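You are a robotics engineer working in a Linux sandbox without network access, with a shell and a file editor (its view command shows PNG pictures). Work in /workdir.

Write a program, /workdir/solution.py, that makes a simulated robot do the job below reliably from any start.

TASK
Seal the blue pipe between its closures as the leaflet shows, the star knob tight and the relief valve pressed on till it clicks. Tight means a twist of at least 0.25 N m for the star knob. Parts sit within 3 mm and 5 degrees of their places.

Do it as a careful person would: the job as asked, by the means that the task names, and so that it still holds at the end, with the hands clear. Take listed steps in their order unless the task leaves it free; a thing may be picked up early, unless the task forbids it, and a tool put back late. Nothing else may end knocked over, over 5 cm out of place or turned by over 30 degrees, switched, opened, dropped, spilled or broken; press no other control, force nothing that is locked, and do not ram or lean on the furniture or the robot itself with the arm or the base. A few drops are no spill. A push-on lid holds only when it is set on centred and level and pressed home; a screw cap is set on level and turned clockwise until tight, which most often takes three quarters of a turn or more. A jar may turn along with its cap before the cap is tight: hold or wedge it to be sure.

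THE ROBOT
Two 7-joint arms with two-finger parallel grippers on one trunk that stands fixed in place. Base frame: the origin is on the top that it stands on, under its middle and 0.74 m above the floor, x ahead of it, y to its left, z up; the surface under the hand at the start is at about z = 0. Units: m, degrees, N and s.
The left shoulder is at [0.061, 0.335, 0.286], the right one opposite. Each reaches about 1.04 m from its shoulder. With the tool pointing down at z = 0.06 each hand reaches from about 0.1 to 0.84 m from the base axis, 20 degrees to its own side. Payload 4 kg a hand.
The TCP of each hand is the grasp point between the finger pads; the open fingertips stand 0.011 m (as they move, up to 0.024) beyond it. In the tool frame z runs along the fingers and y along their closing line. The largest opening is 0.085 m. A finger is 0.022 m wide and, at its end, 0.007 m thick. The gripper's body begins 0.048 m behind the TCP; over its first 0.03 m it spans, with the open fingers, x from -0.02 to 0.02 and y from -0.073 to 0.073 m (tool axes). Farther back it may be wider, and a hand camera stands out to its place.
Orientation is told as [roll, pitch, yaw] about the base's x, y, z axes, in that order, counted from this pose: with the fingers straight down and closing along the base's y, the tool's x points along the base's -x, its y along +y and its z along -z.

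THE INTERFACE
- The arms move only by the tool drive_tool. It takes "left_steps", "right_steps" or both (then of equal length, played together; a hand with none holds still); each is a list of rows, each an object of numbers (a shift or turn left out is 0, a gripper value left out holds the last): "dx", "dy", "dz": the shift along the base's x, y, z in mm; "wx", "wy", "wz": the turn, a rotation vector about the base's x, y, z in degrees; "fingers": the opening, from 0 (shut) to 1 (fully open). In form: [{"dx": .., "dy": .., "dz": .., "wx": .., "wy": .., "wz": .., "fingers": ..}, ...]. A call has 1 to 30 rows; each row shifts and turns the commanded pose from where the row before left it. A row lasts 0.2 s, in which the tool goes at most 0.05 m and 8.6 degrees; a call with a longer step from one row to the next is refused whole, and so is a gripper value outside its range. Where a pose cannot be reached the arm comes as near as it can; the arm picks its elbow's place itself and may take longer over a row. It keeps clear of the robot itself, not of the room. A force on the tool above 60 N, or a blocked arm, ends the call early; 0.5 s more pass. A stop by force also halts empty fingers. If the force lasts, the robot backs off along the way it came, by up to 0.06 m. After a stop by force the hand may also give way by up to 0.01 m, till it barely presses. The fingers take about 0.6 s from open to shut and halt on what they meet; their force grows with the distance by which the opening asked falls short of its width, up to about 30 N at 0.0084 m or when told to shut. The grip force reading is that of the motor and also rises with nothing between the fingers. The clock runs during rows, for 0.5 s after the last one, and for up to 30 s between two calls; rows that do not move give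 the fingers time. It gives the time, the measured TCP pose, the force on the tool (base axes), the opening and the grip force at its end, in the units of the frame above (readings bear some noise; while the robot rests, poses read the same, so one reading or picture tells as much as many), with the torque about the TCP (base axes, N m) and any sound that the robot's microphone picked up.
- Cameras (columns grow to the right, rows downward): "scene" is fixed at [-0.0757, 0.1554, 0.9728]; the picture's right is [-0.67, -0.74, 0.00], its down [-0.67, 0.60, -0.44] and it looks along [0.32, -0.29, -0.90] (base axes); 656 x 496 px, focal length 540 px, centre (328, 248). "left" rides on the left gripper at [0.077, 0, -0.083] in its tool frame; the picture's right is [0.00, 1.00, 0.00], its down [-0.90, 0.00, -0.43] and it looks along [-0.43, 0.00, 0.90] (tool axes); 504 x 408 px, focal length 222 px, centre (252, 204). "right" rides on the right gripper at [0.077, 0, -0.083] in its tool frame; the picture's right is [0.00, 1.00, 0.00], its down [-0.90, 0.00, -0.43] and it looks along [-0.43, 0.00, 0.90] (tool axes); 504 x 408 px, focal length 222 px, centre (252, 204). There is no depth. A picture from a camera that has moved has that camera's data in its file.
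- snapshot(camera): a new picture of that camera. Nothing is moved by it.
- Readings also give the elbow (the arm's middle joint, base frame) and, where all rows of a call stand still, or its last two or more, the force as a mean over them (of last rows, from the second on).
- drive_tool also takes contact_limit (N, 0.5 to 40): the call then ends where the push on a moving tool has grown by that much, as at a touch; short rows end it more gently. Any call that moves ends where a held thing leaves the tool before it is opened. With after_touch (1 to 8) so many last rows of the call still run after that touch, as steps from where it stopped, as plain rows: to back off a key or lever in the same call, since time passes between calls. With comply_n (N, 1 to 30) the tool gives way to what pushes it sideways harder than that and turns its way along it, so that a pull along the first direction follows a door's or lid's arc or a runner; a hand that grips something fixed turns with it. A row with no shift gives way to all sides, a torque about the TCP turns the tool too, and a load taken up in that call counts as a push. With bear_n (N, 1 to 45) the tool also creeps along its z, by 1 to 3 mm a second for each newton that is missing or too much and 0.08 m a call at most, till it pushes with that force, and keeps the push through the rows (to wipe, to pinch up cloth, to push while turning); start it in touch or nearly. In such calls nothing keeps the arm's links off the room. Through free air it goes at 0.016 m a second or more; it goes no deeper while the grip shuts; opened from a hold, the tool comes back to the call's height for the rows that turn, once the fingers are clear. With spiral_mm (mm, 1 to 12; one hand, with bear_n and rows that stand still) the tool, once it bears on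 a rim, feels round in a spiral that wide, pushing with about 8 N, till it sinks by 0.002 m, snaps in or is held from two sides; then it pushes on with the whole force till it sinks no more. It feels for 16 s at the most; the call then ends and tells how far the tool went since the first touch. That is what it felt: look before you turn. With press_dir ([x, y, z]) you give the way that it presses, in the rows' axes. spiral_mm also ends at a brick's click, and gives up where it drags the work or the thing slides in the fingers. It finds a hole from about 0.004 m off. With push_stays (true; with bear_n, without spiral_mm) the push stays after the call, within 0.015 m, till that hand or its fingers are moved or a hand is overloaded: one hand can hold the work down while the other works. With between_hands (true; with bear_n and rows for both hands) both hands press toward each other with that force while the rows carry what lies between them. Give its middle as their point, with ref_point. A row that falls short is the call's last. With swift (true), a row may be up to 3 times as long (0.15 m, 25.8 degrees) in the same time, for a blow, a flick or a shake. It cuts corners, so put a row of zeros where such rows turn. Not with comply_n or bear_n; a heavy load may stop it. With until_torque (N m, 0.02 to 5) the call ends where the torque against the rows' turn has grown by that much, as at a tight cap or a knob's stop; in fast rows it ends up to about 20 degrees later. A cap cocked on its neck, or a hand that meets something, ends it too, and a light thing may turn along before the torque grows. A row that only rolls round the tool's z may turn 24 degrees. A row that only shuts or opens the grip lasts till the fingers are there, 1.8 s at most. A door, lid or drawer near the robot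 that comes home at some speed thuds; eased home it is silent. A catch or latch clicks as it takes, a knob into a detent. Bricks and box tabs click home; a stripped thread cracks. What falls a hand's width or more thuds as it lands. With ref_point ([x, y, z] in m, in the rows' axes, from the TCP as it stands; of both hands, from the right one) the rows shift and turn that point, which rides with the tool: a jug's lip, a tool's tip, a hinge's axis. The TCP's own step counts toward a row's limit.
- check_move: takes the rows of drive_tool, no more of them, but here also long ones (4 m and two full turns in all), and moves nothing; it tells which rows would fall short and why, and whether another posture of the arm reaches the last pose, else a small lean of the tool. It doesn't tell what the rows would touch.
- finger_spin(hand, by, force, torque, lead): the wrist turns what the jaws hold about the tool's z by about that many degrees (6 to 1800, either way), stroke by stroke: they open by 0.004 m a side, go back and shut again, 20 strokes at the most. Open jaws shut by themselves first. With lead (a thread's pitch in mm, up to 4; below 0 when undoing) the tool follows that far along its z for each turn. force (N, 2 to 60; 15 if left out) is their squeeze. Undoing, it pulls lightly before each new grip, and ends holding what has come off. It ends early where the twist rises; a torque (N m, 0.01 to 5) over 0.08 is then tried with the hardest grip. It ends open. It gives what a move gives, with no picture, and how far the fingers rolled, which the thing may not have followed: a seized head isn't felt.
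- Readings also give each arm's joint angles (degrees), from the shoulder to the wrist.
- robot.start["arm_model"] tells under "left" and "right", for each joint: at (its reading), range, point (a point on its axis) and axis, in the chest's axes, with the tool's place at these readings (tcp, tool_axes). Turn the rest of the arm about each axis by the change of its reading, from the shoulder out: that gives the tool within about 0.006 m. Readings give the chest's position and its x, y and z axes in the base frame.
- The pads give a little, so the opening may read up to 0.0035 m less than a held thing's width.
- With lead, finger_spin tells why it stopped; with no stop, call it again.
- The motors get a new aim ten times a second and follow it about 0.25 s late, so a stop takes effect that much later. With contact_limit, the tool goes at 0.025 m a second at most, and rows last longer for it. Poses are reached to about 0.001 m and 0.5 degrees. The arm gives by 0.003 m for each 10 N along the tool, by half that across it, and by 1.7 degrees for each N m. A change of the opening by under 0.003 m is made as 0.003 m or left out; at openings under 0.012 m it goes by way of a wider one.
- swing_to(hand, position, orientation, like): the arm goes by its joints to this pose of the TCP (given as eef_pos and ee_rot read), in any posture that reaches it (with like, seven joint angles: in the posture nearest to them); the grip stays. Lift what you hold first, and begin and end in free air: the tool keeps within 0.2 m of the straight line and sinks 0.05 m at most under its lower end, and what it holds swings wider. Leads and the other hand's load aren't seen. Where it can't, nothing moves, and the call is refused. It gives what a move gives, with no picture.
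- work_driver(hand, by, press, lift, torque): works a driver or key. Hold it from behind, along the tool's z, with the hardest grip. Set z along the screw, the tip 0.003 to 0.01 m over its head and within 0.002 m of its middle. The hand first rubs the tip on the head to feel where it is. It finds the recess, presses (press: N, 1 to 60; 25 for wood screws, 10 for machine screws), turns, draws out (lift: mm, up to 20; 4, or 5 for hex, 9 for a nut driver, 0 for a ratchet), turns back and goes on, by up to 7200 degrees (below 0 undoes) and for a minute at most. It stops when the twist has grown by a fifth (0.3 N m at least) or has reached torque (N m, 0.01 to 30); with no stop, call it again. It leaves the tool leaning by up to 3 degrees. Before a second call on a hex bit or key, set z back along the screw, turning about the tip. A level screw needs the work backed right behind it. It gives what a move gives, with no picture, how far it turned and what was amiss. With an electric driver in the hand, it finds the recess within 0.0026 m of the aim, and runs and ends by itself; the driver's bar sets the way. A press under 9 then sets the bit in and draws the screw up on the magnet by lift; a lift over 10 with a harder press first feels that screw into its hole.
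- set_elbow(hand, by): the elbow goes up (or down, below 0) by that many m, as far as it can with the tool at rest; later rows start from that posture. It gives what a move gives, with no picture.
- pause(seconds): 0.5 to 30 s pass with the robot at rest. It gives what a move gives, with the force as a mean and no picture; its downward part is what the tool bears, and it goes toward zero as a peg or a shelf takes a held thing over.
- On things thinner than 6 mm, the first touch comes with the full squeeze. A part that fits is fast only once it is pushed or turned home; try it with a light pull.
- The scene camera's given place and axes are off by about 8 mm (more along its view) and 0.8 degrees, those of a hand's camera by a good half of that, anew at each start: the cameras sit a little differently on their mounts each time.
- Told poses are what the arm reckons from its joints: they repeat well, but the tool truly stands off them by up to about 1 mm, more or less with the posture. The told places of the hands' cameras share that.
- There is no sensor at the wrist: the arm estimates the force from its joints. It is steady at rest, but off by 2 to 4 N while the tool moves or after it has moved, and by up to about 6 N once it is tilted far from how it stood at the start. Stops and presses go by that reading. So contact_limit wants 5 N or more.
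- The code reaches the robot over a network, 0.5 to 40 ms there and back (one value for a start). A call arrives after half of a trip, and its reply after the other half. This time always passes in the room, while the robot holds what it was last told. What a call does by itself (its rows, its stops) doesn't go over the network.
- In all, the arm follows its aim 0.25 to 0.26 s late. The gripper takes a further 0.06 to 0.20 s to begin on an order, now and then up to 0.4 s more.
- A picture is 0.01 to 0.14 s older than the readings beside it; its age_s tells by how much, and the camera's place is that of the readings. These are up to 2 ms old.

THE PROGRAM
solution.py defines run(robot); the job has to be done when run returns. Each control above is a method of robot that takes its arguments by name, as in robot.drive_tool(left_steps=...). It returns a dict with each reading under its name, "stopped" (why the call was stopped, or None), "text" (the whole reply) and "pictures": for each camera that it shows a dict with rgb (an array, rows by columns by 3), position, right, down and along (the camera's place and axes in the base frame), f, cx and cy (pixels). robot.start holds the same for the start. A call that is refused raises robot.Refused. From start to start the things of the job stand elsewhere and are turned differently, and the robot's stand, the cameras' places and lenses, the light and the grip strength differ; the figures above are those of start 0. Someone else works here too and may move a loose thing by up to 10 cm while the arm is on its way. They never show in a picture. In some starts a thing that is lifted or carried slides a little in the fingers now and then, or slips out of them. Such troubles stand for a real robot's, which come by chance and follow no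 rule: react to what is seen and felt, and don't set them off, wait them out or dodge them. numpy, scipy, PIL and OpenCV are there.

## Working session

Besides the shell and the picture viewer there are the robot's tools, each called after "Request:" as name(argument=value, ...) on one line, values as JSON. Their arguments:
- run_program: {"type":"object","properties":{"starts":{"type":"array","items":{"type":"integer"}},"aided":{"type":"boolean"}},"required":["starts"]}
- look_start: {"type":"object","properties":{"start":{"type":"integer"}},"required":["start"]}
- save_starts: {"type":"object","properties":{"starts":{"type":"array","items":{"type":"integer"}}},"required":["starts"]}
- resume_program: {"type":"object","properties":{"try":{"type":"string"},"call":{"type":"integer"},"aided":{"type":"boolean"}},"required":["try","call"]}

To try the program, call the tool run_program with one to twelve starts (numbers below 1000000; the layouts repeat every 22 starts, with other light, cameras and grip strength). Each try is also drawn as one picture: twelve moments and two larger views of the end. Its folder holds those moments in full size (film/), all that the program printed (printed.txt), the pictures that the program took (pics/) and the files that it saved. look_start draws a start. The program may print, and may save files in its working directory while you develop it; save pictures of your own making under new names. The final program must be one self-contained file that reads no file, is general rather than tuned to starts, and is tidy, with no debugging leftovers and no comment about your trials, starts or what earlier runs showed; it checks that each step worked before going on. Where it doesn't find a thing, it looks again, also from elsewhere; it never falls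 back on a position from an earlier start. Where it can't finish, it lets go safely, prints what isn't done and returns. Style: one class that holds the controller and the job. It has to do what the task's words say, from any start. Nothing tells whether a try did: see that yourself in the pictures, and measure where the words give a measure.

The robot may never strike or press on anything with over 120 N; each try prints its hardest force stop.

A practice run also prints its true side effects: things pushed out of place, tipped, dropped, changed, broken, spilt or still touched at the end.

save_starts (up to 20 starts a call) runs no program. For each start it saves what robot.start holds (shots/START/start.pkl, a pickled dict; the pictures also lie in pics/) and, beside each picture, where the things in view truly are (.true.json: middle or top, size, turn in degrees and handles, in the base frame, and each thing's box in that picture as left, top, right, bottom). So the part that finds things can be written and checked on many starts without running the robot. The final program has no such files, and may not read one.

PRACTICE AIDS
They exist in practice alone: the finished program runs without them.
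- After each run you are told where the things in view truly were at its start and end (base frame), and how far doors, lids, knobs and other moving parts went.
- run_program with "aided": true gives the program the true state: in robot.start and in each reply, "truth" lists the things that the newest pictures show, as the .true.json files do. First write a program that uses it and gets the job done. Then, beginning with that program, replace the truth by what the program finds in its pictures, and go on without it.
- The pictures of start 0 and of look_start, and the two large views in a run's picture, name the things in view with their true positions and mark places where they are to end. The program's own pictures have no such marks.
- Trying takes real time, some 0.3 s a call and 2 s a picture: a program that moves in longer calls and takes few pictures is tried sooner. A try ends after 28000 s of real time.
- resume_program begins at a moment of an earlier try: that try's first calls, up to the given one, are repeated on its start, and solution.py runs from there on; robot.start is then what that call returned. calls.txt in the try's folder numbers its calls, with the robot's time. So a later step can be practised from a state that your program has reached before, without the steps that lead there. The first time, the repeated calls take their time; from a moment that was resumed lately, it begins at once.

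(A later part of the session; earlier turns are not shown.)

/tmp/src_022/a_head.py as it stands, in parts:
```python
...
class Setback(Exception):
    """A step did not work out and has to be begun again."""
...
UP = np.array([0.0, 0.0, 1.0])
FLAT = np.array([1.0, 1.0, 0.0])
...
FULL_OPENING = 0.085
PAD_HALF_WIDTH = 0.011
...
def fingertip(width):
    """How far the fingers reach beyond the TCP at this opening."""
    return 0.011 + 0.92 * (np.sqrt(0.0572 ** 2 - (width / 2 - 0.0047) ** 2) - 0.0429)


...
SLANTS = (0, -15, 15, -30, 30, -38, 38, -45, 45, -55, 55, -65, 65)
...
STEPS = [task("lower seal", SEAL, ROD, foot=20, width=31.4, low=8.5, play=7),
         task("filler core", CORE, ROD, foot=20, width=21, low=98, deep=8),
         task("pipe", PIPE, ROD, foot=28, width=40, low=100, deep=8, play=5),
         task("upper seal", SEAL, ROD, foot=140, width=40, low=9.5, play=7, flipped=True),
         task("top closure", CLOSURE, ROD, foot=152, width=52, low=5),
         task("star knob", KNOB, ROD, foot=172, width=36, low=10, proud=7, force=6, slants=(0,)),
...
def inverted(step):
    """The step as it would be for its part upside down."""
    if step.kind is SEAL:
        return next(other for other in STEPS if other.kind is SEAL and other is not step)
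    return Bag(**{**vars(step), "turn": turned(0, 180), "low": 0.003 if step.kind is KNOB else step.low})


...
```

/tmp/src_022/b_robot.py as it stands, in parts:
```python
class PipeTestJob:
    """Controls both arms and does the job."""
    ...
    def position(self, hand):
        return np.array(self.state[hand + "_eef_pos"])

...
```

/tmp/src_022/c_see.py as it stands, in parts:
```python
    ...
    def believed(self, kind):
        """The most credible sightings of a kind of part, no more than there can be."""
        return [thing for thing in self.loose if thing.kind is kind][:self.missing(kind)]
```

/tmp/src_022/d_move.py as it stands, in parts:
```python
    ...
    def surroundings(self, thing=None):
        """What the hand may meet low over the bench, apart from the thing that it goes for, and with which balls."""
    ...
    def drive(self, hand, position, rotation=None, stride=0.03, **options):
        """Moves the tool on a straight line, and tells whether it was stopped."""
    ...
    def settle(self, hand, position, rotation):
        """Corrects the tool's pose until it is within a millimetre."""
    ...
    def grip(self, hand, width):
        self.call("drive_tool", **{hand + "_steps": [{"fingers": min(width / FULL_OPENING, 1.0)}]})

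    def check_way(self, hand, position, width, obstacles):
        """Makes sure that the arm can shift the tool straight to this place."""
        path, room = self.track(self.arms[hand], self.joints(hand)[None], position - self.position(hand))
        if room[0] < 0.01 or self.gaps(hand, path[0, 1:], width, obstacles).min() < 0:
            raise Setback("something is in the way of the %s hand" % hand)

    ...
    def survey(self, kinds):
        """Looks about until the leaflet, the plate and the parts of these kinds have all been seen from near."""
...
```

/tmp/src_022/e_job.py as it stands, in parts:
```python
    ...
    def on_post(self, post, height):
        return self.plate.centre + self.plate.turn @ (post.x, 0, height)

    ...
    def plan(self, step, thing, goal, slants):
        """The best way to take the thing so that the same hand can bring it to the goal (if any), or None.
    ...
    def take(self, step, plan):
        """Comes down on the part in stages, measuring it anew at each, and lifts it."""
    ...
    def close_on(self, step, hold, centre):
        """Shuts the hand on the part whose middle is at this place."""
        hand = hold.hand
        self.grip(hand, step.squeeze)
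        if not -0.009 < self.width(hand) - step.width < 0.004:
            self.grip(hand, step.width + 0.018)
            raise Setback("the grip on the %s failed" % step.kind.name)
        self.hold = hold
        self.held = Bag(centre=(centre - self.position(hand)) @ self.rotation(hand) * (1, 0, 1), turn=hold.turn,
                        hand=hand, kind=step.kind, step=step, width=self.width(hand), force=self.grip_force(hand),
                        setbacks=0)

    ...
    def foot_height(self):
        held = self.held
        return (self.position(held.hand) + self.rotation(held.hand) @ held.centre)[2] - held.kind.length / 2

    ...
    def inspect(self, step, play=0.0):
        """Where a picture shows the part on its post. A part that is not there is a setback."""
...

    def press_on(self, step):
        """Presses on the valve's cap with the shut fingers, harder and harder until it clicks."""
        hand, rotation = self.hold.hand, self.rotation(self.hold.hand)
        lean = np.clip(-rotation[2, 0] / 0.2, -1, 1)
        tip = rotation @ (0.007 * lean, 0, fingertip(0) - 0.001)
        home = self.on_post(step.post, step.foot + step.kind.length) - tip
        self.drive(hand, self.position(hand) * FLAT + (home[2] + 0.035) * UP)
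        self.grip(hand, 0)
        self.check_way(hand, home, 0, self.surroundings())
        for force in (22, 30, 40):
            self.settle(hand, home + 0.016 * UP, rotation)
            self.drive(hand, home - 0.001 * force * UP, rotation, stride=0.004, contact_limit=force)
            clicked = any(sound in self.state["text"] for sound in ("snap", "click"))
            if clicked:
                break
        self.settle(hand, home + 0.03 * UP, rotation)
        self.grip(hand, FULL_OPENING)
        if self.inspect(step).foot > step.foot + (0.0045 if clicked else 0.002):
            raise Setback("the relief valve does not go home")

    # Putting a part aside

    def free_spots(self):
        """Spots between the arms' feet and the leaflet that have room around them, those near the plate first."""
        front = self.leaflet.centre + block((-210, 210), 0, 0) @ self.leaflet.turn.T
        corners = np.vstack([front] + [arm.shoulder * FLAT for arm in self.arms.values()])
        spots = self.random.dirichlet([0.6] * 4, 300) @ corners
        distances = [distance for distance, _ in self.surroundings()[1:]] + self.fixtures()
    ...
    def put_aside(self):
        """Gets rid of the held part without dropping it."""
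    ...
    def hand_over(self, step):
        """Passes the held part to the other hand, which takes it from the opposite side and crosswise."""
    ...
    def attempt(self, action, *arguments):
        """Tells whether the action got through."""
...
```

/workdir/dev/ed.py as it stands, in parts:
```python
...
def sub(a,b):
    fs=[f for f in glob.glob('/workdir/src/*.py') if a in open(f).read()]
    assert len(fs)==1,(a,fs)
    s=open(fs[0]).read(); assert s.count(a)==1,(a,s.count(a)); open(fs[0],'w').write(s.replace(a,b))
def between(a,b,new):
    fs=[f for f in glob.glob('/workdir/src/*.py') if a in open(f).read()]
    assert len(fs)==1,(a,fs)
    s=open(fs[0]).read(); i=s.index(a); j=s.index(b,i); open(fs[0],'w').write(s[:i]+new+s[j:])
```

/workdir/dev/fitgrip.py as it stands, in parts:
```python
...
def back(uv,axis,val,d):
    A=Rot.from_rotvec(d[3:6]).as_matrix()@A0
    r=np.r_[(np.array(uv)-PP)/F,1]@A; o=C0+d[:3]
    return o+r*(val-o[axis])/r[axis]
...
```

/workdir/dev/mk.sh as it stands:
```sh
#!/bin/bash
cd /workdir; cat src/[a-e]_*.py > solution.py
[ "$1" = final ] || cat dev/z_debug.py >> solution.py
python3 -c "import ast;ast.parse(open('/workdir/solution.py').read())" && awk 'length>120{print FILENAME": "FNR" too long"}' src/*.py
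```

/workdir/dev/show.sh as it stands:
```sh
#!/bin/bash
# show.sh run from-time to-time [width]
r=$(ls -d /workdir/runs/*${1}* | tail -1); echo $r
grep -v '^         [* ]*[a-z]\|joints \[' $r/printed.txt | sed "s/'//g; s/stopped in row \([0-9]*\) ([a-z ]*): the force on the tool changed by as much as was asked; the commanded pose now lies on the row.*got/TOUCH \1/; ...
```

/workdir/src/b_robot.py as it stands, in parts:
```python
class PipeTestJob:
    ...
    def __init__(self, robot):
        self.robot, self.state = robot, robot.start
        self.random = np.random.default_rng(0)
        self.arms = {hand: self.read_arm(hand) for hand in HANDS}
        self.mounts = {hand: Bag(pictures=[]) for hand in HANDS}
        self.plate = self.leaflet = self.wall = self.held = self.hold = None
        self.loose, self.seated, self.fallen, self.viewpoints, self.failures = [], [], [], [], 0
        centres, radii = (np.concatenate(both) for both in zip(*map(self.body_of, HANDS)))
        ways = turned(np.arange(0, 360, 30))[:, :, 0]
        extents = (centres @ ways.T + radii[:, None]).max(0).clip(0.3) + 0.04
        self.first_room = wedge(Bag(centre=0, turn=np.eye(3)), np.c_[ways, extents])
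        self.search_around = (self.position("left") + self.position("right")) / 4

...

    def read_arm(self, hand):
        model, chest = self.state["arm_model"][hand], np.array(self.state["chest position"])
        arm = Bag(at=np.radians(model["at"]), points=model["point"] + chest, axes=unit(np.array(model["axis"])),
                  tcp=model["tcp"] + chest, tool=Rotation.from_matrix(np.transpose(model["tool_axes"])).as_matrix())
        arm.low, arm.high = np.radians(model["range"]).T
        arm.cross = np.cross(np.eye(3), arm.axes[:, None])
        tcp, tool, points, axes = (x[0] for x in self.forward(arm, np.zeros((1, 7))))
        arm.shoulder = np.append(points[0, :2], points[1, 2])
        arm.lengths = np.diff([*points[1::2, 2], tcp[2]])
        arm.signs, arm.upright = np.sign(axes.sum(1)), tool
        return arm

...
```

```bash
cd /workdir; for f in runs/0{1,2}*/printed.txt; do grep -H -B2 "contact_limit': \(22\|30\|40\)" $f | grep -v "joints\|^--" | sed "s/'//g; s/stopped in row.*//; s/printed.txt//; s/drive.*->/->/; s/runs.//" | tr '\n' ' ' | cut -c1-330; grep "SEAT relief" $f | tail -1 | cut -c20-; done 2>/dev/null | sed 's/  */ /g' | grep -v "^$" | cut -c1-420 | tail -50
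```

```text
019_start1/- 572.5 r -> [165.4 134.6 106.4] [-0.1, -15.0, -30.0] F [2.6, -1.1, 0.0] w 0.0 28.8 019_start1/: 574.6 r -> [164.2 135.4 93.5] [0.1, -14.6, -30.0] F [-0.2, 0.1, 1.1] w 0.0 28.9 [heard: snap, " 
alve foot 26.0 (rest 32.0, home 26.0) q0.55 s1.00
019_start2/- 576.2 l -> [183. -43.4 105. ] [0.0, -31.7, 30.0] F [-0.7, 2.4, -0.6] w 0.0 22.2 019_start2/: 578.1 l -> [181. -44.5 94. ] [-0.2, -31.7, 30.1] F [-2.4, 2.1, 0.5] w 0.0 21.8 [heard: snap, " 
alve foot 26.9 (rest 32.0, home 26.0) q0.60 s1.00
019_start3/- 664.4 r -> [ 255.7 -261.9 102.3] [0.3, 51.2, 105.5] F [-1.4, -1.4, 1.3] w 0.0 30.3 019_start3/: 666.1 r -> [ 255.7 -261.5 91.6] [0.3, 51.4, 105.3] F [-0.4, -0.3, 1.9] w 0.0 26.9 [heard: snap, " 
alve foot 29.3 (rest 32.0, home 26.0) q0.74 s1.00
019_start8/- 484.8 l -> [ 213.9 -158. 105.6] [-0.5, 13.6, 149.9] F [-0.4, -0.2, 0.7] w 0.0 34.3 019_start8/: 486.8 l -> [ 214.6 -159.3 94.4] [-0.5, 13.6, 149.9] F [0.3, 0.7, 1.2] w 0.0 34.8 [heard: snap, " 
alve foot 27.1 (rest 32.0, home 26.0) q0.70 s1.00
020_start11/- 616.7 r -> [ 174.4 -182.7 103.1] [0.4, -55.7, 134.7] F [2.7, -1.2, -0.4] w 0.0 32.8 020_start11/: 618.5 r -> [ 173.5 -181.9 90.7] [0.0, -55.6, 135.1] F [3.9, -0.3, -0.5] w 0.0 32.5 [heard: snap, " 
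alve foot 28.0 (rest 33.5, home 28.0) q0.76 s1.00 [ 0.1 -0.4] tilt 0 e[-1.2 0.7 -0. ]
020_start3/- 617.9 r -> [ 255.3 -260.9 103.2] [0.1, 54.8, 104.7] F [1.0, -0.7, 1.9] w 0.0 29.7 020_start3/: 619.7 r -> [ 254.9 -260.1 91.1] [-0.1, 55.1, 104.6] F [0.1, 0.9, 1.3] w 0.0 29.3 [heard: snap, " 
alve foot 28.6 (rest 33.5, home 28.0) q0.72 s1.00 [-0.2 -0.6] tilt 1 e[-0. -0.3 0.6] T1
021_start13/- 533.6 r -> [211.3 225. 99.9] [0.3, 65.4, -44.6] F [0.4, 1.2, -0.3] w 0.0 22.7 021_start13/: 535.8 r -> [211. 224.9 88.1] [0.4, 66.6, -44.3] F [1.8, 1.9, 1.2] w 0.0 22.7 [heard: snap, " 
alve foot 30.4 (rest 33.5, home 28.0) q0.77 s1.00 [-0.3 -0.3] tilt 1 e[ 0.4 -0.6 2.4] T2
021_start15/- 600.1 r -> [298.8 336.7 107.1] [0.1, -29.9, 134.9] F [-1.0, 1.3, 0.0] w 0.0 24.9 021_start15/: 602.0 r -> [300.7 341.7 99.6] [-0.9, -30.5, 135.5] F [-1.3, -2.3, 21.2] w 0.0 24.9 021_start15/: 604.2 r -> [303.2 344.4 99.4] [-1.7, -30.8, 135.7] F [0.2, -1.3, 1.5] w 0.0 25.1 [stops so far: 1, 021_start15
alve foot 27.7 (rest 33.5, home 28.0) q0.77 s1.00 [-0.2 -0.4] tilt 2 e[-0.3 0.6 -0.3] T2
021_start19/- 667.8 l -> [219.9 373.9 102.7] [-0.3, -55.5, -89.9] F [-1.2, -2.6, 4.2] w 0.0 26.2 021_start19/: 669.6 l -> [220.4 373.6 91. ] [0.3, -55.5, -90.4] F [0.1, -1.4, 4.6] w 0.0 25.1 [heard: snap, " 
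alve foot 27.4 (rest 33.5, home 28.0) q0.74 s1.00 [-0.1 0.2] tilt 0 e[-0.4 -3. -0.6]
021_start20/- 675.3 r -> [ 202.8 -164.5 102.2] [-0.5, 55.3, 89.4] F [0.3, 0.7, 0.5] w 0.0 27.2 021_start20/: 677.1 r -> [ 203.2 -164.3 90.7] [-0.5, 55.8, 89.3] F [-1.5, 0.7, 3.3] w 0.0 27.1 [heard: snap, " 
alve foot 31.2 (rest 33.5, home 28.0) q0.61 s1.00 [ 0.2 -0.2] tilt 2 e[-0.8 0.5 3.2]
021_start4/- 561.2 r -> [ 148.9 -122. 103. ] [0.0, -55.0, 165.0] F [-1.7, 0.0, 1.3] w 0.0 25.6 021_start4/: 562.8 r -> [ 147.5 -122.4 94.5] [0.4, -55.6, 164.9] F [-0.3, -0.8, 0.4] w 0.0 25.4 [" 021_start4/: 564.3 r -> [ 148.8 -122.1 91.6] [0.0, -55.3, 164.9] F [-0.6, -1.0, 1.8] w 0.0 25.8 [heard: snap, " 
alve foot 28.1 (rest 33.5, home 28.0) q0.74 s1.00 [ 0.2 -0.3] tilt 1 e[-2.2 0.3 0.1] T1
021_start6/- 495.8 r -> [228.6 12.5 99.5] [-0.4, 65.6, -45.5] F [1.9, 0.7, 0.5] w 0.0 27.1 021_start6/: 497.8 r -> [229.3 14.1 88.2] [0.1, 65.7, -44.9] F [0.4, -1.1, 2.8] w 0.0 24.2 [heard: snap, " 
alve foot 28.9 (rest 33.5, home 28.0) q0.63 s1.00 [-0.3 -0.5] tilt 1 e[-0.1 -0.1 0.9]
021_start9/- 536.5 r -> [ 230.7 -105.4 100.5] [-0.1, -65.2, 135.0] F [1.2, 0.6, 0.0] w 0.0 25.6 021_start9/: 538.4 r -> [ 229.6 -105.9 88.2] [-0.5, -65.8, 135.4] F [1.8, 1.3, 3.3] w 0.0 20.5 [heard: snap, " 
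alve foot 27.5 (rest 33.5, home 28.0) q0.63 s1.00 [0. 0.3] tilt 0 e[ 0.4 -0.4 -0.5]
022_start10/- 485.8 r -> [ 336.4 -289.9 107.5] [-0.3, -30.1, 150.1] F [-1.6, -2.3, -0.9] w 0.0 24.2 022_start10/: 487.8 r -> [ 336.5 -290.1 94.5] [0.2, -30.4, 149.9] F [-0.9, -1.0, -0.7] w 0.0 24.1 [heard: snap, " 
alve foot 27.8 (rest 33.5, home 28.0) q0.60 s1.00 [-0. -0.5] tilt 0 e[ 0.5 0.2 -0.2]
022_start16/- 539.7 l -> [278.2 -17.5 104.8] [0.1, -44.9, -150.1] F [-1.1, 0.6, -2.0] w 0.0 27.5 022_start16/: 541.6 l -> [277.6 -18.8 92.5] [0.3, -45.1, -150.4] F [-1.3, -0.6, -1.6] w 0.0 27.2 [heard: snap, " 
alve foot 28.5 (rest 33.5, home 28.0) q0.64 s1.00 [ 0.2 -0.2] tilt 0 e[-0.1 0.4 0.5]
022_start17/- 637.4 l -> [147.2 243.5 99.4] [-0.7, 65.5, 44.1] F [0.1, -1.1, 0.7] w 0.0 32.1 022_start17/: 639.2 l -> [143.6 241.6 90.7] [-0.4, 67.1, 44.5] F [1.5, -0.4, 1.8] w 0.0 32.1 [heard: snap, " 
alve foot 32.4 (rest 33.5, home 28.0) q0.62 s1.00 [-0.1 -0.2] tilt 1 e[0.8 0.5 3.4] T4
022_start18/- 508.9 r -> [ 405. -401.1 107.5] [0.1, -15.4, 150.1] F [1.2, 1.2, 1.1] w 0.0 25.8 022_start18/: 510.9 r -> [ 410.7 -403.2 98.3] [0.0, -13.9, 150.1] F [1.1, 1.0, 3.7] w 0.0 26.0 [" 022_start18/- 512.3 r -> [ 405.3 -401.2 107.6] [0.1, -15.4, 150.0] F [-0.9, 0.4, -0.2] w 0.0 25.7 022_start18/: 514.5 
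alve foot 26.7 (rest 33.5, home 28.0) q0.51 s1.00 [ 0.1 -0.3] tilt 0 e[-1.3 0.9 -3.3] T6
022_start3/- 494.8 r -> [ 254.9 -260.1 103.3] [0.1, 55.6, 105.1] F [-0.1, 0.0, 2.1] w 0.0 29.5 022_start3/: 496.7 r -> [ 255.1 -262.6 90.4] [-0.1, 56.6, 104.5] F [1.5, 0.7, 1.3] w 0.0 29.8 [heard: snap, " 
alve foot 27.9 (rest 33.5, home 28.0) q0.66 s1.00 [-0.3 -0.4] tilt 1 e[ 0. -0.2 -0.1] T1
022_start5/- 573.9 r -> [194.8 -36.7 105.3] [0.5, -45.2, 149.5] F [1.1, -0.4, -0.9] w 0.0 27.5 022_start5/: 575.8 r -> [194. -36.5 92.2] [0.2, -45.5, 150.1] F [0.4, -1.4, -0.3] w 0.0 27.8 [heard: snap, " 
alve foot 27.4 (rest 33.5, home 28.0) q0.74 s1.00 [0.3 0.2] tilt 0 e[-1.5 -0.4 -0.6]
```

```bash
cd /workdir; grep -n "" runs/022_start18/calls.txt | sed -n '195,215p' | cut -c1-200; ls runs/022_start18 runs/022_start18/film
```

```text
195:195 506.0 s drive_tool
196:196 506.0 s snapshot
197:197 507.0 s drive_tool
198:198 508.1 s drive_tool
199:199 508.9 s drive_tool
200:200 510.9 s drive_tool
201:201 511.6 s drive_tool
202:202 512.3 s drive_tool
203:203 514.5 s drive_tool
204:204 515.2 s drive_tool
205:205 515.9 s drive_tool
206:206 516.7 s drive_tool
207:207 519.2 s drive_tool
208:208 519.9 s drive_tool
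209:209 520.6 s drive_tool
210:210 522.1 s drive_tool
211:211 522.2 s snapshot
212:212 524.1 s drive_tool
213:213 526.0 s drive_tool
214:214 526.0 s snapshot
215:215 527.8 s drive_tool
runs/022_start18:
calls.txt
film
film.png
log.pkl
pics
printed.txt
solution.py

runs/022_start18/film:
00_0s.png
01_18s.png
02_43s.png
03_67s.png
04_91s.png
05_122s.png
06_148s.png
07_188s.png
08_224s.png
09_315s.png
10_491s.png
11_545s.png
```

```bash
cd /workdir; cat > solution.py <<'EOF'
import numpy as np
np.set_printoptions(precision=1, suppress=True, linewidth=200)
def run(robot):
    h='right'
    def show(s,tag):
        t=[x for x in s.get('truth') or [] if x['name']=='relief valve']
        print(tag,1000*np.array(s[h+'_eef_pos']),s[h+'_ee_rot'],'F',s[h+'_contact_force'],'T',s[h+'_wrist_torque'],s[h+'_joint angles'],'snap' in s['text'],s['stopped'],t and (t[0]['centre'],t[0].get('tilt')))
    s=robot.start; show(s,'start')
    p0=np.array(s[h+'_eef_pos'])
    s=robot.drive_tool(right_steps=[{'dz':-4},{'dz':-4}]); show(s,'down')
    for i in range(10):
        s=robot.drive_tool(right_steps=[{'dz':-1.5},{},{},{}]); 
        s['truth']=robot.snapshot(camera=h).get('truth'); show(s,'step')
        if 'snap' in s['text'] or s[h+'_contact_force'][2]>40: break
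    s=robot.drive_tool(right_steps=[{'dz':10}]*3); s['truth']=robot.snapshot(camera=h).get('truth'); show(s,'up')
EOF
```

```text
(no output)
```

Request:
resume_program(try="022_start18", call=199, aided=true)

```text
start 18: the program ran to its end; ended at 524 s after 23 calls; force stops 0; side effects: none; picture: runs/023_start18/film.png
truly, at the start (base frame, m): bottom closure middle [0.352, -0.375, 0.094], turned -26.0 degrees; pipe seal middle [0.198, -0.431, 0.008], turned 130.0 degrees; filler core middle [0.176, -0.254, 0.065], turned -19.0 degrees; test pipe middle [0.161, -0.108, 0.06], turned -67.0 degrees; pipe seal middle [0.401, -0.543, 0.008], turned -35.0 degrees; top closure middle [0.338, -0.583, 0.01], turned 124.0 degrees; star knob middle [0.487, -0.485, 0.012], turned -166.0 degrees; relief valve middle [0.548, -0.587, 0.02], turned -37.0 degrees; leaflet middle [0.559, -0.1, 0.133], turned -31.0 degrees; core peg middle [0.176, -0.254, 0.016], turned -19.0 degrees
truly, at the end (base frame, m): bottom closure middle [0.352, -0.375, 0.094], turned -26.0 degrees; pipe seal middle [0.332, -0.366, 0.028], turned -108.0 degrees; test pipe middle [0.332, -0.366, 0.088], turned -157.0 degrees; top closure middle [0.333, -0.366, 0.162], turned 154.0 degrees; star knob middle [0.333, -0.366, 0.183], turned 171.0 degrees; relief valve middle [0.404, -0.401, 0.052], turned 98.0 degrees; core peg middle [0.176, -0.254, 0.016], turned -19.0 degrees; leaflet middle [0.559, -0.1, 0.133], turned -31.0 degrees
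start [ 405.1 -400.9  107.4] [0.1, -15.4, 150.1] F [1.2, 1.2, 1.1] T [-0.11, 0.29, 0.02] [-14.9, 32.1, 0.4, 106.7, -4.8, 56.2, -11.5] False None ([0.405, -0.401, 0.055], 1)
down [ 405.2 -401.2  100.6] [0.1, -15.2, 150.1] F [1.0, 0.0, 3.5] T [-0.13, 0.31, 0.02] [-14.9, 32.8, 0.4, 107.1, -4.8, 55.0, -11.4] False None ([0.405, -0.401, 0.054], 2)
step [ 405.7 -401.4  100.4] [0.1, -15.1, 150.1] F [0.7, 0.0, 5.6] T [-0.11, 0.18, 0.01] [-14.9, 32.8, 0.4, 107.1, -4.8, 54.8, -11.4] False None ([0.405, -0.402, 0.054], 3)
step [ 405.7 -401.4   99.9] [0.0, -15.0, 150.1] F [0.4, 0.6, 7.5] T [-0.19, 0.14, 0.07] [-14.9, 32.8, 0.4, 107.2, -4.8, 54.7, -11.4] False None ([0.405, -0.402, 0.054], 3)
step [ 406.2 -401.2   99.2] [0.0, -14.9, 150.1] F [1.6, 0.1, 9.2] T [-0.15, 0.24, 0.08] [-14.9, 32.8, 0.4, 107.2, -4.8, 54.5, -11.4] False None ([0.405, -0.402, 0.053], 4)
step [ 406.9 -401.7   98.8] [0.0, -14.8, 150.1] F [1.5, -0.8, 11.6] T [-0.18, 0.25, 0.09] [-14.8, 32.9, 0.4, 107.2, -4.8, 54.4, -11.4] False None ([0.406, -0.402, 0.053], 5)
step [ 407.2 -401.7   98.3] [0.0, -14.7, 150.1] F [1.5, -0.6, 13.7] T [-0.31, 0.17, 0.07] [-14.8, 32.9, 0.4, 107.3, -4.8, 54.2, -11.4] False None ([0.406, -0.402, 0.053], 5)
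step [ 408.2 -402.    97.6] [0.0, -14.6, 150.1] F [-0.4, -1.6, 17.3] T [-0.28, -0.24, -0.04] [-14.8, 33.0, 0.4, 107.2, -4.8, 54.0, -11.4] False None ([0.406, -0.402, 0.052], 7)
step [ 408.7 -401.9   97.4] [0.0, -14.4, 150.1] F [1.4, -1.2, 19.6] T [-0.38, 0.03, 0.05] [-14.8, 33.0, 0.5, 107.3, -4.8, 53.9, -11.4] False None ([0.407, -0.402, 0.052], 8)
step [ 409.  -402.    97.3] [0.0, -14.4, 150.1] F [1.4, -1.5, 21.5] T [-0.35, 0.01, 0.06] [-14.7, 33.0, 0.5, 107.3, -4.8, 53.8, -11.4] False None ([0.407, -0.402, 0.052], 8)
step [ 409.8 -402.6   96.8] [0.0, -14.2, 150.1] F [1.7, -1.2, 24.5] T [-0.43, -0.05, 0.13] [-14.7, 33.0, 0.5, 107.3, -4.8, 53.5, -11.5] False None ([0.407, -0.402, 0.052], 10)
step [ 409.9 -403.2   96.5] [-0.1, -14.1, 150.1] F [1.3, -0.3, 26.4] T [-0.42, -0.13, 0.1] [-14.9, 33.0, 0.5, 107.3, -4.8, 53.4, -11.3] False None ([0.407, -0.403, 0.052], 11)
up [ 404.8 -400.8  114.7] [0.1, -15.2, 150.1] F [0.4, 1.8, -1.0] T [-0.22, 0.26, -0.02] [-14.8, 31.2, 0.5, 106.5, -4.8, 57.1, -11.5] False None ([0.404, -0.401, 0.052], 0)
```

```bash
cd /workdir; cat > solution.py <<'EOF'
import numpy as np
np.set_printoptions(precision=1, suppress=True, linewidth=200)
def run(robot):
    h='right'
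    def show(s,tag):
        t=[x for x in s.get('truth') or [] if x['name']=='relief valve']
        print(tag,1000*np.array(s[h+'_eef_pos']),s[h+'_ee_rot'],'F',s[h+'_contact_force'],'T',s[h+'_wrist_torque'],'snap' in s['text'],s['stopped'],t and (t[0]['centre'],t[0].get('tilt')))
    s=robot.start; show(s,'start')
    p0=np.array(s[h+'_eef_pos'])
    s=robot.drive_tool(right_steps=[{'dz':-3},{'dz':-3}]); show(s,'down')
    for i in range(16):
        e=1000*(p0-s[h+'_eef_pos'])
        s=robot.drive_tool(right_steps=[{'dz':-2.5,'dx':e[0],'dy':e[1]}]); 
        s['truth']=robot.snapshot(camera=h).get('truth'); show(s,'step')
        if 'snap' in s['text'] or s[h+'_contact_force'][2]>40: break
    s=robot.drive_tool(right_steps=[{'dz':10}]*3); s['truth']=robot.snapshot(camera=h).get('truth'); show(s,'up')
    print([x for x in s['truth'] if x['name']=='relief valve'])
EOF
```

```text
(no output)
```

Request:
resume_program(try="022_start18", call=199, aided=true)

```text
start 18: the program ran to its end; ended at 515 s after 15 calls; force stops 0; side effects: none; picture: runs/024_start18/film.png
truly, at the start (base frame, m): bottom closure middle [0.352, -0.375, 0.094], turned -26.0 degrees; pipe seal middle [0.198, -0.431, 0.008], turned 130.0 degrees; filler core middle [0.176, -0.254, 0.065], turned -19.0 degrees; test pipe middle [0.161, -0.108, 0.06], turned -67.0 degrees; pipe seal middle [0.401, -0.543, 0.008], turned -35.0 degrees; top closure middle [0.338, -0.583, 0.01], turned 124.0 degrees; star knob middle [0.487, -0.485, 0.012], turned -166.0 degrees; relief valve middle [0.548, -0.587, 0.02], turned -37.0 degrees; leaflet middle [0.559, -0.1, 0.133], turned -31.0 degrees; core peg middle [0.176, -0.254, 0.016], turned -19.0 degrees
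truly, at the end (base frame, m): bottom closure middle [0.352, -0.375, 0.094], turned -26.0 degrees; pipe seal middle [0.332, -0.366, 0.028], turned -108.0 degrees; test pipe middle [0.332, -0.366, 0.088], turned -157.0 degrees; pipe seal middle [0.332, -0.366, 0.148], turned -3.0 degrees; top closure middle [0.333, -0.366, 0.162], turned 154.0 degrees; star knob middle [0.333, -0.366, 0.183], turned 171.0 degrees; relief valve middle [0.404, -0.401, 0.048], turned 98.0 degrees; core peg middle [0.176, -0.254, 0.016], turned -19.0 degrees; leaflet middle [0.559, -0.1, 0.133], turned -31.0 degrees
start [ 405.1 -400.9  107.4] [0.1, -15.4, 150.1] F [1.2, 1.2, 1.1] T [-0.11, 0.29, 0.02] False None ([0.405, -0.401, 0.055], 1)
down [ 405.  -401.1  101.9] [0.1, -15.3, 150.1] F [0.9, 0.4, 0.3] T [-0.17, 0.38, -0.01] False None ([0.405, -0.401, 0.055], 1)
step [ 405.4 -401.4  100.5] [0.1, -15.2, 150.1] F [1.2, 0.5, 3.7] T [-0.17, 0.29, 0.07] False None ([0.405, -0.402, 0.054], 2)
step [ 406.  -400.5   99.9] [0.1, -15.0, 150.1] F [1.6, 0.0, 8.4] T [-0.15, 0.18, 0.08] False None ([0.405, -0.401, 0.054], 3)
step [ 405.6 -400.9   99. ] [0.0, -14.9, 150.1] F [2.3, 0.1, 11.8] T [-0.1, 0.27, 0.05] False None ([0.405, -0.402, 0.053], 3)
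step [ 406.5 -401.3   98.2] [0.0, -14.7, 150.1] F [2.7, 0.1, 14.5] T [-0.19, 0.28, 0.02] False None ([0.406, -0.402, 0.052], 5)
step [ 406.1 -401.5   97.4] [-0.1, -14.5, 150.1] F [2.6, -0.6, 18.6] T [-0.06, 0.21, 0.13] False None ([0.405, -0.402, 0.052], 3)
step [ 403.7 -400.6   93.9] [0.0, -14.7, 150.1] F [0.9, 0.0, 17.4] T [-0.23, 0.15, 0.13] True None ([0.404, -0.401, 0.048], 0)
up [ 401.1 -399.4  116.6] [0.1, -15.2, 150.1] F [0.0, 2.3, -2.2] T [-0.3, 0.27, 0.15] False None ([0.404, -0.401, 0.048], 0)
[{'name': 'relief valve', 'centre': [0.404, -0.401, 0.048], 'size': [0.022, 0.022, 0.04], 'yaw': 98.0, 'tilt': 0, 'foot_top_z': [0.028, 0.068]}]
```

```bash
cd /workdir; cat runs/02*/printed.txt runs/01*/printed.txt | grep -o "heard: [a-z ,]*" | sort | uniq -c; dev/show.sh 022_start3 484 494 250; cat dev/ed.py
cd dev; cat > /tmp/e.py <<'EOF'
from ed import *
between('''    def press_on(self, step):''','''    # Putting a part aside''','''    def press_on(self, step):
        """Presses on the valve's cap with the shut fingers until it has clicked and is firmly down.

        The arm gives sideways under the load, which would cock the valve, so each small step steers back.
        """
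        hand, rotation = self.hold.hand, self.rotation(self.hold.hand)
        tip = np.array([PAD_HALF_WIDTH * np.clip(-rotation[2, 0] / 0.1, -1, 1), 0, fingertip(0)])
        cap = self.on_post(step.post, step.foot + step.kind.length)
        home = cap - rotation @ tip
        self.drive(hand, self.position(hand) * FLAT + (home[2] + 0.035) * UP)
        self.grip(hand, 0)
        self.check_way(hand, home, 0, self.surroundings())
        self.settle(hand, home + 0.012 * UP, rotation)
        unloaded = self.upward_force(hand)
        for _ in range(25):
            lack = cap - self.position(hand) - self.rotation(hand) @ tip
            if self.upward_force(hand) - unloaded > (20 if self.clicked else 38) or lack[2] > 0.004:
                break
            self.drive(hand, self.position(hand) + lack * FLAT - 0.002 * UP)
        self.drive(hand, home + 0.035 * UP)
        self.settle(hand, home + 0.035 * UP, rotation)
        self.grip(hand, FULL_OPENING)
        self.inspect(step)
        if not self.clicked or abs(lack[2]) > 0.004:
            raise Setback("the relief valve does not go home")

''')
sub('''    def read_arm(self, hand):''','''    def upward_force(self, hand):
        return self.state[hand + "_contact_force"][2]

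    def read_arm(self, hand):''')
sub('''self.viewpoints, self.failures = [], [], [], [], 0
''','''self.viewpoints = [], [], [], []
        self.failures, self.clicked = 0, False
''')
sub('''        held = self.held
        if held and (self.width''','''        self.clicked |= any(sound in self.state["text"] for sound in ("snap", "click"))
        held = self.held
        if held and (self.width''')
sub('''        self.hold = hold
''','''        self.hold, self.clicked = hold, False
''')
EOF
python3 - < /tmp/e.py; cd ..; dev/mk.sh; grep -n "def press_on" -A32 src/e_job.py | tail -8
```

```text
      3 heard: pop
     21 heard: snap
      2 heard: thud
      1 heard: thud, thud
/workdir/runs/022_start3
 489.3 r drive 30x{dx: 0.01, dz: -6.04} {contact_limit: 8} -> [ 254. -258.1 93.2] [0.3, 55.0, 105.1] F [0.5, -0.9, 0.1] w 20.8 36.7 
 foot 54.8 (rest 33.5)
 LOOK 62 right 0.1s plate q0.66 s0.45 u2.7 [ 270. -332.] yaw101.8 e[ 0. -1. -0.5] | HELD q[0.05, 0.48, 0.47, 0.45, 0.49, 0.49, 0.6] s0.69 d[-6. 0.2 3.3] r[-0.1 -0.5 -0.2] e[-0.1 0.1 -3. ] T7 now e[ 0.3 -0.6 3.8] T7
 491.1 r drive 7x{dx: 0.03, dy: 0.08, dz: -4.76, wx: 0.01, wy: -0.02} {contact_limit: 10} -> [ 254.1 -257.3 75.1] [0.1, 55.3, 105.0] F [0.0, -0.7, 0.2] w 20.8 36.7 ["TOUCH 6"]
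 foot 36.8 (rest 33.5)
 492.0 r drive 1x{fingers: 0.39} -> [ 254.1 -257.3 75.1] [0.1, 55.3, 105.0] F [-0.1, -0.9, 1.0] w 34.0 0.0 
 LOOK 63 right 0.0s plate q0.66 s0.42 u2.9 [ 270.9 -331.9] yaw101.7 e[ 0.9 -0.9 -0.5]
 SEAT relief valve foot 27.9 (rest 33.5, home 28.0) q0.60 s1.00 [ 0.1 -0. ] tilt 1 e[ 0.6 -1. -5.1] T6
 493.0 r drive 2x{dz: 23.37} -> [ 254.1 -256.9 121.8] [0.1, 54.9, 105.1] F [-1.4, -0.6, -0.5] w 34.0 0.2 
import glob
def sub(a,b):
    fs=[f for f in glob.glob('/workdir/src/*.py') if a in open(f).read()]
    assert len(fs)==1,(a,fs)
    s=open(fs[0]).read(); assert s.count(a)==1,(a,s.count(a)); open(fs[0],'w').write(s.replace(a,b))
def between(a,b,new):
    fs=[f for f in glob.glob('/workdir/src/*.py') if a in open(f).read()]
    assert len(fs)==1,(a,fs)
    s=open(fs[0]).read(); i=s.index(a); j=s.index(b,i); open(fs[0],'w').write(s[:i]+new+s[j:])
303-
304-    # Putting a part aside
305-
306-    def free_spots(self):
307-        """Spots between the arms' feet and the leaflet that have room around them, those near the plate first."""
308-        front = self.leaflet.centre + block((-210, 210), 0, 0) @ self.leaflet.turn.T
309-        corners = np.vstack([front] + [arm.shoulder * FLAT for arm in self.arms.values()])
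310-        spots = self.random.dirichlet([0.6] * 4, 300) @ corners
```

```bash
cd /workdir/dev; python3 - <<'EOF'
from ed import *
sub('''        unloaded = self.upward_force(hand)
''','''        unloaded, shifts = self.upward_force(hand), []
''')
sub('''            self.drive(hand, self.position(hand) + lack * FLAT - 0.002 * UP)
        self.drive(hand, home + 0.035 * UP)
''','''            shifts.append(lack * FLAT - 0.002 * UP)
            self.drive(hand, self.position(hand) + shifts[-1])
        self.drive(hand, self.position(hand) - sum(shifts), stride=0.01)
''')
EOF
cat > z_flip.py <<'EOF'

# ---- test: turn parts upside down before the job
_FLIP=[0,4,5,6]
_old_assemble=PipeTestJob.assemble
def _flip(s,step):
    s.survey([step.kind]); things=[t for t in s.believed(step.kind) if t.turn[2]@step.turn[2]>0.5]
    if not things: return
    s.take(step,s.plan(step,things[0],None,SLANTS))
    s.hand_over(inverted(step)); s.put_aside()
def _assemble(s,step):
    while _FLIP:
        k=_FLIP.pop(0); print('FLIP',STEPS[k].name,s.state['time_s'])
        if not s.attempt(_flip,s,STEPS[k]): s.attempt(s.recover,True)
    return _old_assemble(s,step)
PipeTestJob.assemble=_assemble
EOF
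./mk.sh; cat z_flip.py >> ../solution.py
```

```text
(no output)
```

Request:
run_program(starts=[18,10], aided=true)

```text
start 18: the program ran to its end; ended at 853 s after 431 calls; force stops 0; side effects: none; picture: runs/025_start18/film.png
truly, at the start (base frame, m): bottom closure middle [0.352, -0.375, 0.094], turned -26.0 degrees; pipe seal middle [0.198, -0.431, 0.008], turned 130.0 degrees; filler core middle [0.176, -0.254, 0.065], turned -19.0 degrees; test pipe middle [0.161, -0.108, 0.06], turned -67.0 degrees; pipe seal middle [0.401, -0.543, 0.008], turned -35.0 degrees; top closure middle [0.338, -0.583, 0.01], turned 124.0 degrees; star knob middle [0.487, -0.485, 0.012], turned -166.0 degrees; relief valve middle [0.548, -0.587, 0.02], turned -37.0 degrees; leaflet middle [0.559, -0.1, 0.133], turned -31.0 degrees; core peg middle [0.176, -0.254, 0.016], turned -19.0 degrees
truly, at the end (base frame, m): bottom closure middle [0.352, -0.375, 0.094], turned -27.0 degrees; filler core middle [0.333, -0.365, 0.077], turned 11.0 degrees; test pipe middle [0.333, -0.366, 0.088], turned -158.0 degrees; pipe seal middle [0.333, -0.365, 0.028], turned -135.0 degrees; top closure middle [0.333, -0.366, 0.162], turned 156.0 degrees; star knob middle [0.333, -0.366, 0.183], turned -112.0 degrees; relief valve middle [0.404, -0.401, 0.048], turned 7.0 degrees; leaflet middle [0.559, -0.1, 0.133], turned -31.0 degrees
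1] [0.2, -14.9, 149.7] F [0.5, -0.1, 2.3] w 0.0 29.0 
    839.8 r drive 1x{'dx': -0.73, 'dy': -0.15, 'dz': -2.0}  -> [ 401.9 -399.2   99.9] [0.1, -14.8, 149.8] F [0.4, 0.0, 6.0] w 0.0 25.3 
    840.5 r drive 1x{'dx': -0.69, 'dy': 0.33, 'dz': -2.0}  -> [ 401.8 -399.3   99.4] [0.1, -14.6, 149.8] F [0.8, 1.9, 11.5] w 0.0 25.7 
    841.2 r drive 1x{'dx': -0.67, 'dy': 0.47, 'dz': -2.0}  -> [ 401.7 -398.7   99.2] [0.1, -14.8, 149.8] F [0.4, 0.1, 13.3] w 0.0 25.6 
    842.0 r drive 1x{'dx': -0.49, 'dy': -0.17, 'dz': -2.0}  -> [ 401.9 -399.5   98.3] [0.0, -14.6, 149.9] F [0.4, 0.6, 17.2] w 0.0 26.5 
    842.7 r drive 1x{'dx': -0.8, 'dy': 0.63, 'dz': -2.0}  -> [ 401.1 -398.9   97.7] [0.0, -14.6, 149.9] F [1.3, 0.5, 19.4] w 0.0 26.5 
    843.4 r drive 1x{'dy': 0.03, 'dz': -2.0}  -> [ 400.7 -398.9   94.4] [0.0, -14.6, 149.9] F [2.3, 1.3, 16.1] w 0.0 25.9 ['heard: snap']
    844.1 r drive 1x{'dx': 0.4, 'dy': 0.03, 'dz': -2.0}  -> [ 401.7 -399.3   93.9] [0.1, -14.6, 149.8] F [0.3, 0.0, 18.4] w 0.0 26.2 
    844.9 r drive 1x{'dx': -0.57, 'dy': 0.47, 'dz': -2.0}  -> [ 401.6 -399.2   93.9] [0.0, -14.3, 149.8] F [0.6, -1.0, 23.0] w 0.0 25.6 
    846.0 r drive 3x{'dx': 1.13, 'dy': -0.43, 'dz': 7.33}  -> [ 401.3 -399.   105.1] [0.1, -15.1, 149.8] F [0.0, 1.1, -2.6] w 0.0 29.9 
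    846.7 r drive 1x{'dx': 0.05, 'dy': 0.1, 'dz': 23.92, 'wx': -0.08, 'wy': 0.05, 'wz': -0.07}  -> [ 402.1 -399.1  130.1] [0.1, -15.0, 149.8] F [-0.9, 1.1, -1.1] w 0.0 29.1 
    847.4 r drive 1x{'dx': -0.75, 'dy': 0.2, 'dz': -1.08, 'wx': -0.03, 'wy': 0.14, 'wz': -0.07}  -> [ 400.7 -398.7  128.2] [0.1, -15.1, 149.8] F [0.0, 1.1, -1.0] w 0.0 28.6 
    848.1 r drive 1x{'dx': 0.65, 'dy': -0.2, 'dz': 0.82, 'wx': -0.08, 'wy': 0.05, 'wz': -0.07}  -> [ 401.5 -399.1  129.2] [0.1, -15.1, 149.8] F [-1.2, 0.6, -2.2] w 0.0 29.0 
      joints [-14.   29.3   1.5 106.3  -5.2  59.2 -11.6]
    849.5 r drive 1x{'fingers': 1.0}  -> [ 401.6 -399.1  129.1] [0.1, -15.1, 149.8] F [-1.2, 0.6, -2.3] w 84.8 0.0 
   LOOK 114 right 0.0s plate q0.69 s0.83 u1.8 [ 352.4 -375. ] yaw-26.4 e[ 0.4 -0.  -0.5]
         peg[ 177. -254.] p0 q0.84 l0.15 u2.2
      SEAT relief valve foot 28.0 (rest 33.5, home 28.0) q0.65 s1.00 [-0.  -0.2] tilt 0  e[ 0.3 -0.1  0. ]
    851.3 r drive 6x{'dz': 19.85}  -> [ 400.9 -398.5  249.1] [0.1, -15.0, 149.8] F [0.8, 1.7, 0.4] w 84.8 0.1 
    853.2 r swing_to dev1 -> [ 503.1 -447.   372. ] [-0.1, 0.1, 151.4] F [0.2, 2.1, -0.2] w 84.8 0.0 
The pipe is sealed, the star knob is tight and the relief valve is on.

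start 10: the program ran to its end; ended at 1006 s after 569 calls; force stops 0; side effects: none; picture: runs/025_start10/film.png
truly, at the start (base frame, m): bottom closure middle [0.274, -0.294, 0.094], turned 7.0 degrees; pipe seal middle [0.122, -0.256, 0.008], turned -41.0 degrees; filler core middle [0.281, -0.09, 0.065], turned -51.0 degrees; test pipe middle [0.045, -0.168, 0.06], turned 35.0 degrees; pipe seal middle [0.295, -0.475, 0.008], turned -62.0 degrees; top closure middle [0.399, -0.545, 0.01], turned -73.0 degrees; star knob middle [0.475, -0.302, 0.012], turned -58.0 degrees; relief valve middle [0.382, -0.394, 0.02], turned -33.0 degrees; leaflet middle [0.587, -0.17, 0.133], turned -39.0 degrees; core peg middle [0.281, -0.09, 0.016], turned -51.0 degrees
truly, at the end (base frame, m): bottom closure middle [0.274, -0.294, 0.094], turned 7.0 degrees; pipe seal middle [0.253, -0.297, 0.028], turned 155.0 degrees; test pipe middle [0.253, -0.296, 0.088], turned 65.0 degrees; top closure middle [0.252, -0.297, 0.166], turned 178.0 degrees; star knob middle [0.245, -0.298, 0.193], turned 46.0 degrees; relief valve middle [0.341, -0.002, 0.02], turned -101.0 degrees; core peg middle [0.281, -0.09, 0.016], turned -51.0 degrees
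0.7, 3.1, -0.6] w 64.0 0.0 
    977.9 l swing_to dev3 -> [-237.6  561.8  257.3] [0.2, -15.0, 93.9] F [0.1, 1.2, 1.5] w 64.0 0.0 
   LOOK 167 left 0.3s noplate [(0.0, 0.0)]
         peg[282. -90.] p0 q0.94 l0.15 u1.9 | valve[343.  -3.] p0 q0.64 l0.15 u2.0
    982.8 l swing_to dev1 -> [-358.3  322.9  261.3] [3.9, -8.6, 99.1] F [0.5, 1.1, -1.3] w 64.0 0.0 
    985.1 l swing_to dev1 -> [-298.7   46.6  278.4] [2.1, -0.3, 103.9] F [0.1, 2.9, -2.2] w 64.0 0.0 
    987.6 l swing_to dev11 -> [ 26.5 131.1 351.3] [-36.1, 44.2, 97.8] F [-0.4, 1.6, 0.2] w 64.0 0.1 
    990.2 l swing_to dev1 -> [203.1 173.5 280.7] [-15.2, 27.2, -174.5] F [-0.8, 1.4, 1.4] w 64.0 0.0 
    993.1 l swing_to dev2 -> [  22.  -116.2  343.9] [-0.3, 15.0, 136.6] F [-0.2, 3.7, 0.2] w 64.0 0.0 
   LOOK 168 left 0.2s plate q0.74 s0.43 u5.8 [ 273.7 -294.6] yaw6.0 e[-0.3 -0.6 -0.5]
         *peg[280. -90.] p0 q0.93 l0.15 u2.4 | *valve[343.  -3.] p0 q0.64 l0.15 u2.0 e[ 1.7 -0.6 -0. ]
   LOOK 169 scene 1.5s plate q0.57 s0.94 u63.5 [ 273.4 -316. ] yaw6.9 e[ -0.6 -22.   -0.5]
         *peg[280. -90.] p0 q0.93 l0.15 u2.4 | *valve[343.  -3.] p0 q0.64 l0.15 u2.0 e[ 1.7 -0.6 -0. ] | *knob[-253.  725.] p0 q0.57 l0.11 u154.1 e[-497.7 1022.9 -181.5] T141
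Setback: there is no free way for the left arm
   LOOK 170 scene 1.1s plate q0.57 s0.94 u63.5 [ 273.2 -316. ] yaw6.9 e[ -0.8 -22.   -0.5]
         *peg[280. -90.] p0 q0.93 l0.15 u2.4 | *valve[343.  -3.] p0 q0.64 l0.15 u2.0 e[ 1.7 -0.6 -0. ] | *knob[-253.  725.] p0 q0.59 l0.15 u154.1 e[-497.6 1022.9 -181.5] T141
STEP star knob 993.1
Setback: there is no free way for the left arm
   LOOK 171 scene 1.2s plate q0.57 s0.94 u63.5 [ 273.3 -316. ] yaw7.0 e[ -0.7 -22.   -0.5]
         *peg[280. -90.] p0 q0.93 l0.15 u2.4 | *valve[343.  -3.] p0 q0.64 l0.15 u2.0 e[ 1.7 -0.6 -0. ] | *knob[-252.  724.] p0 q0.61 l0.15 u154.0 e[-497.  1022.2 -181.5] T141
STEP star knob 993.1
Setback: there is no free way for the left arm
   LOOK 172 scene 1.2s plate q0.57 s0.94 u63.5 [ 273.4 -316. ] yaw6.9 e[ -0.6 -22.   -0.5]
         *peg[280. -90.] p0 q0.93 l0.15 u2.4 | *valve[343.  -3.] p0 q0.64 l0.15 u2.0 e[ 1.7 -0.6 -0. ] | *knob[-252.  724.] p0 q0.61 l0.15 u153.9 e[-497.2 1021.9 -181.5] T141
   LOOK 173 scene 1.2s plate q0.58 s0.94 u63.5 [ 273.2 -316. ] yaw6.9 e[ -0.8 -22.   -0.5]
         *peg[280. -90.] p0 q0.93 l0.15 u2.4 | *valve[343.  -3.] p0 q0.64 l0.15 u2.0 e[ 1.7 -0.6 -0. ] | *knob[-253.  725.] p0 q0.58 l0.15 u154.0 e[-497.6 1022.8 -181.5] T141
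Not done: star knob, relief valve
```

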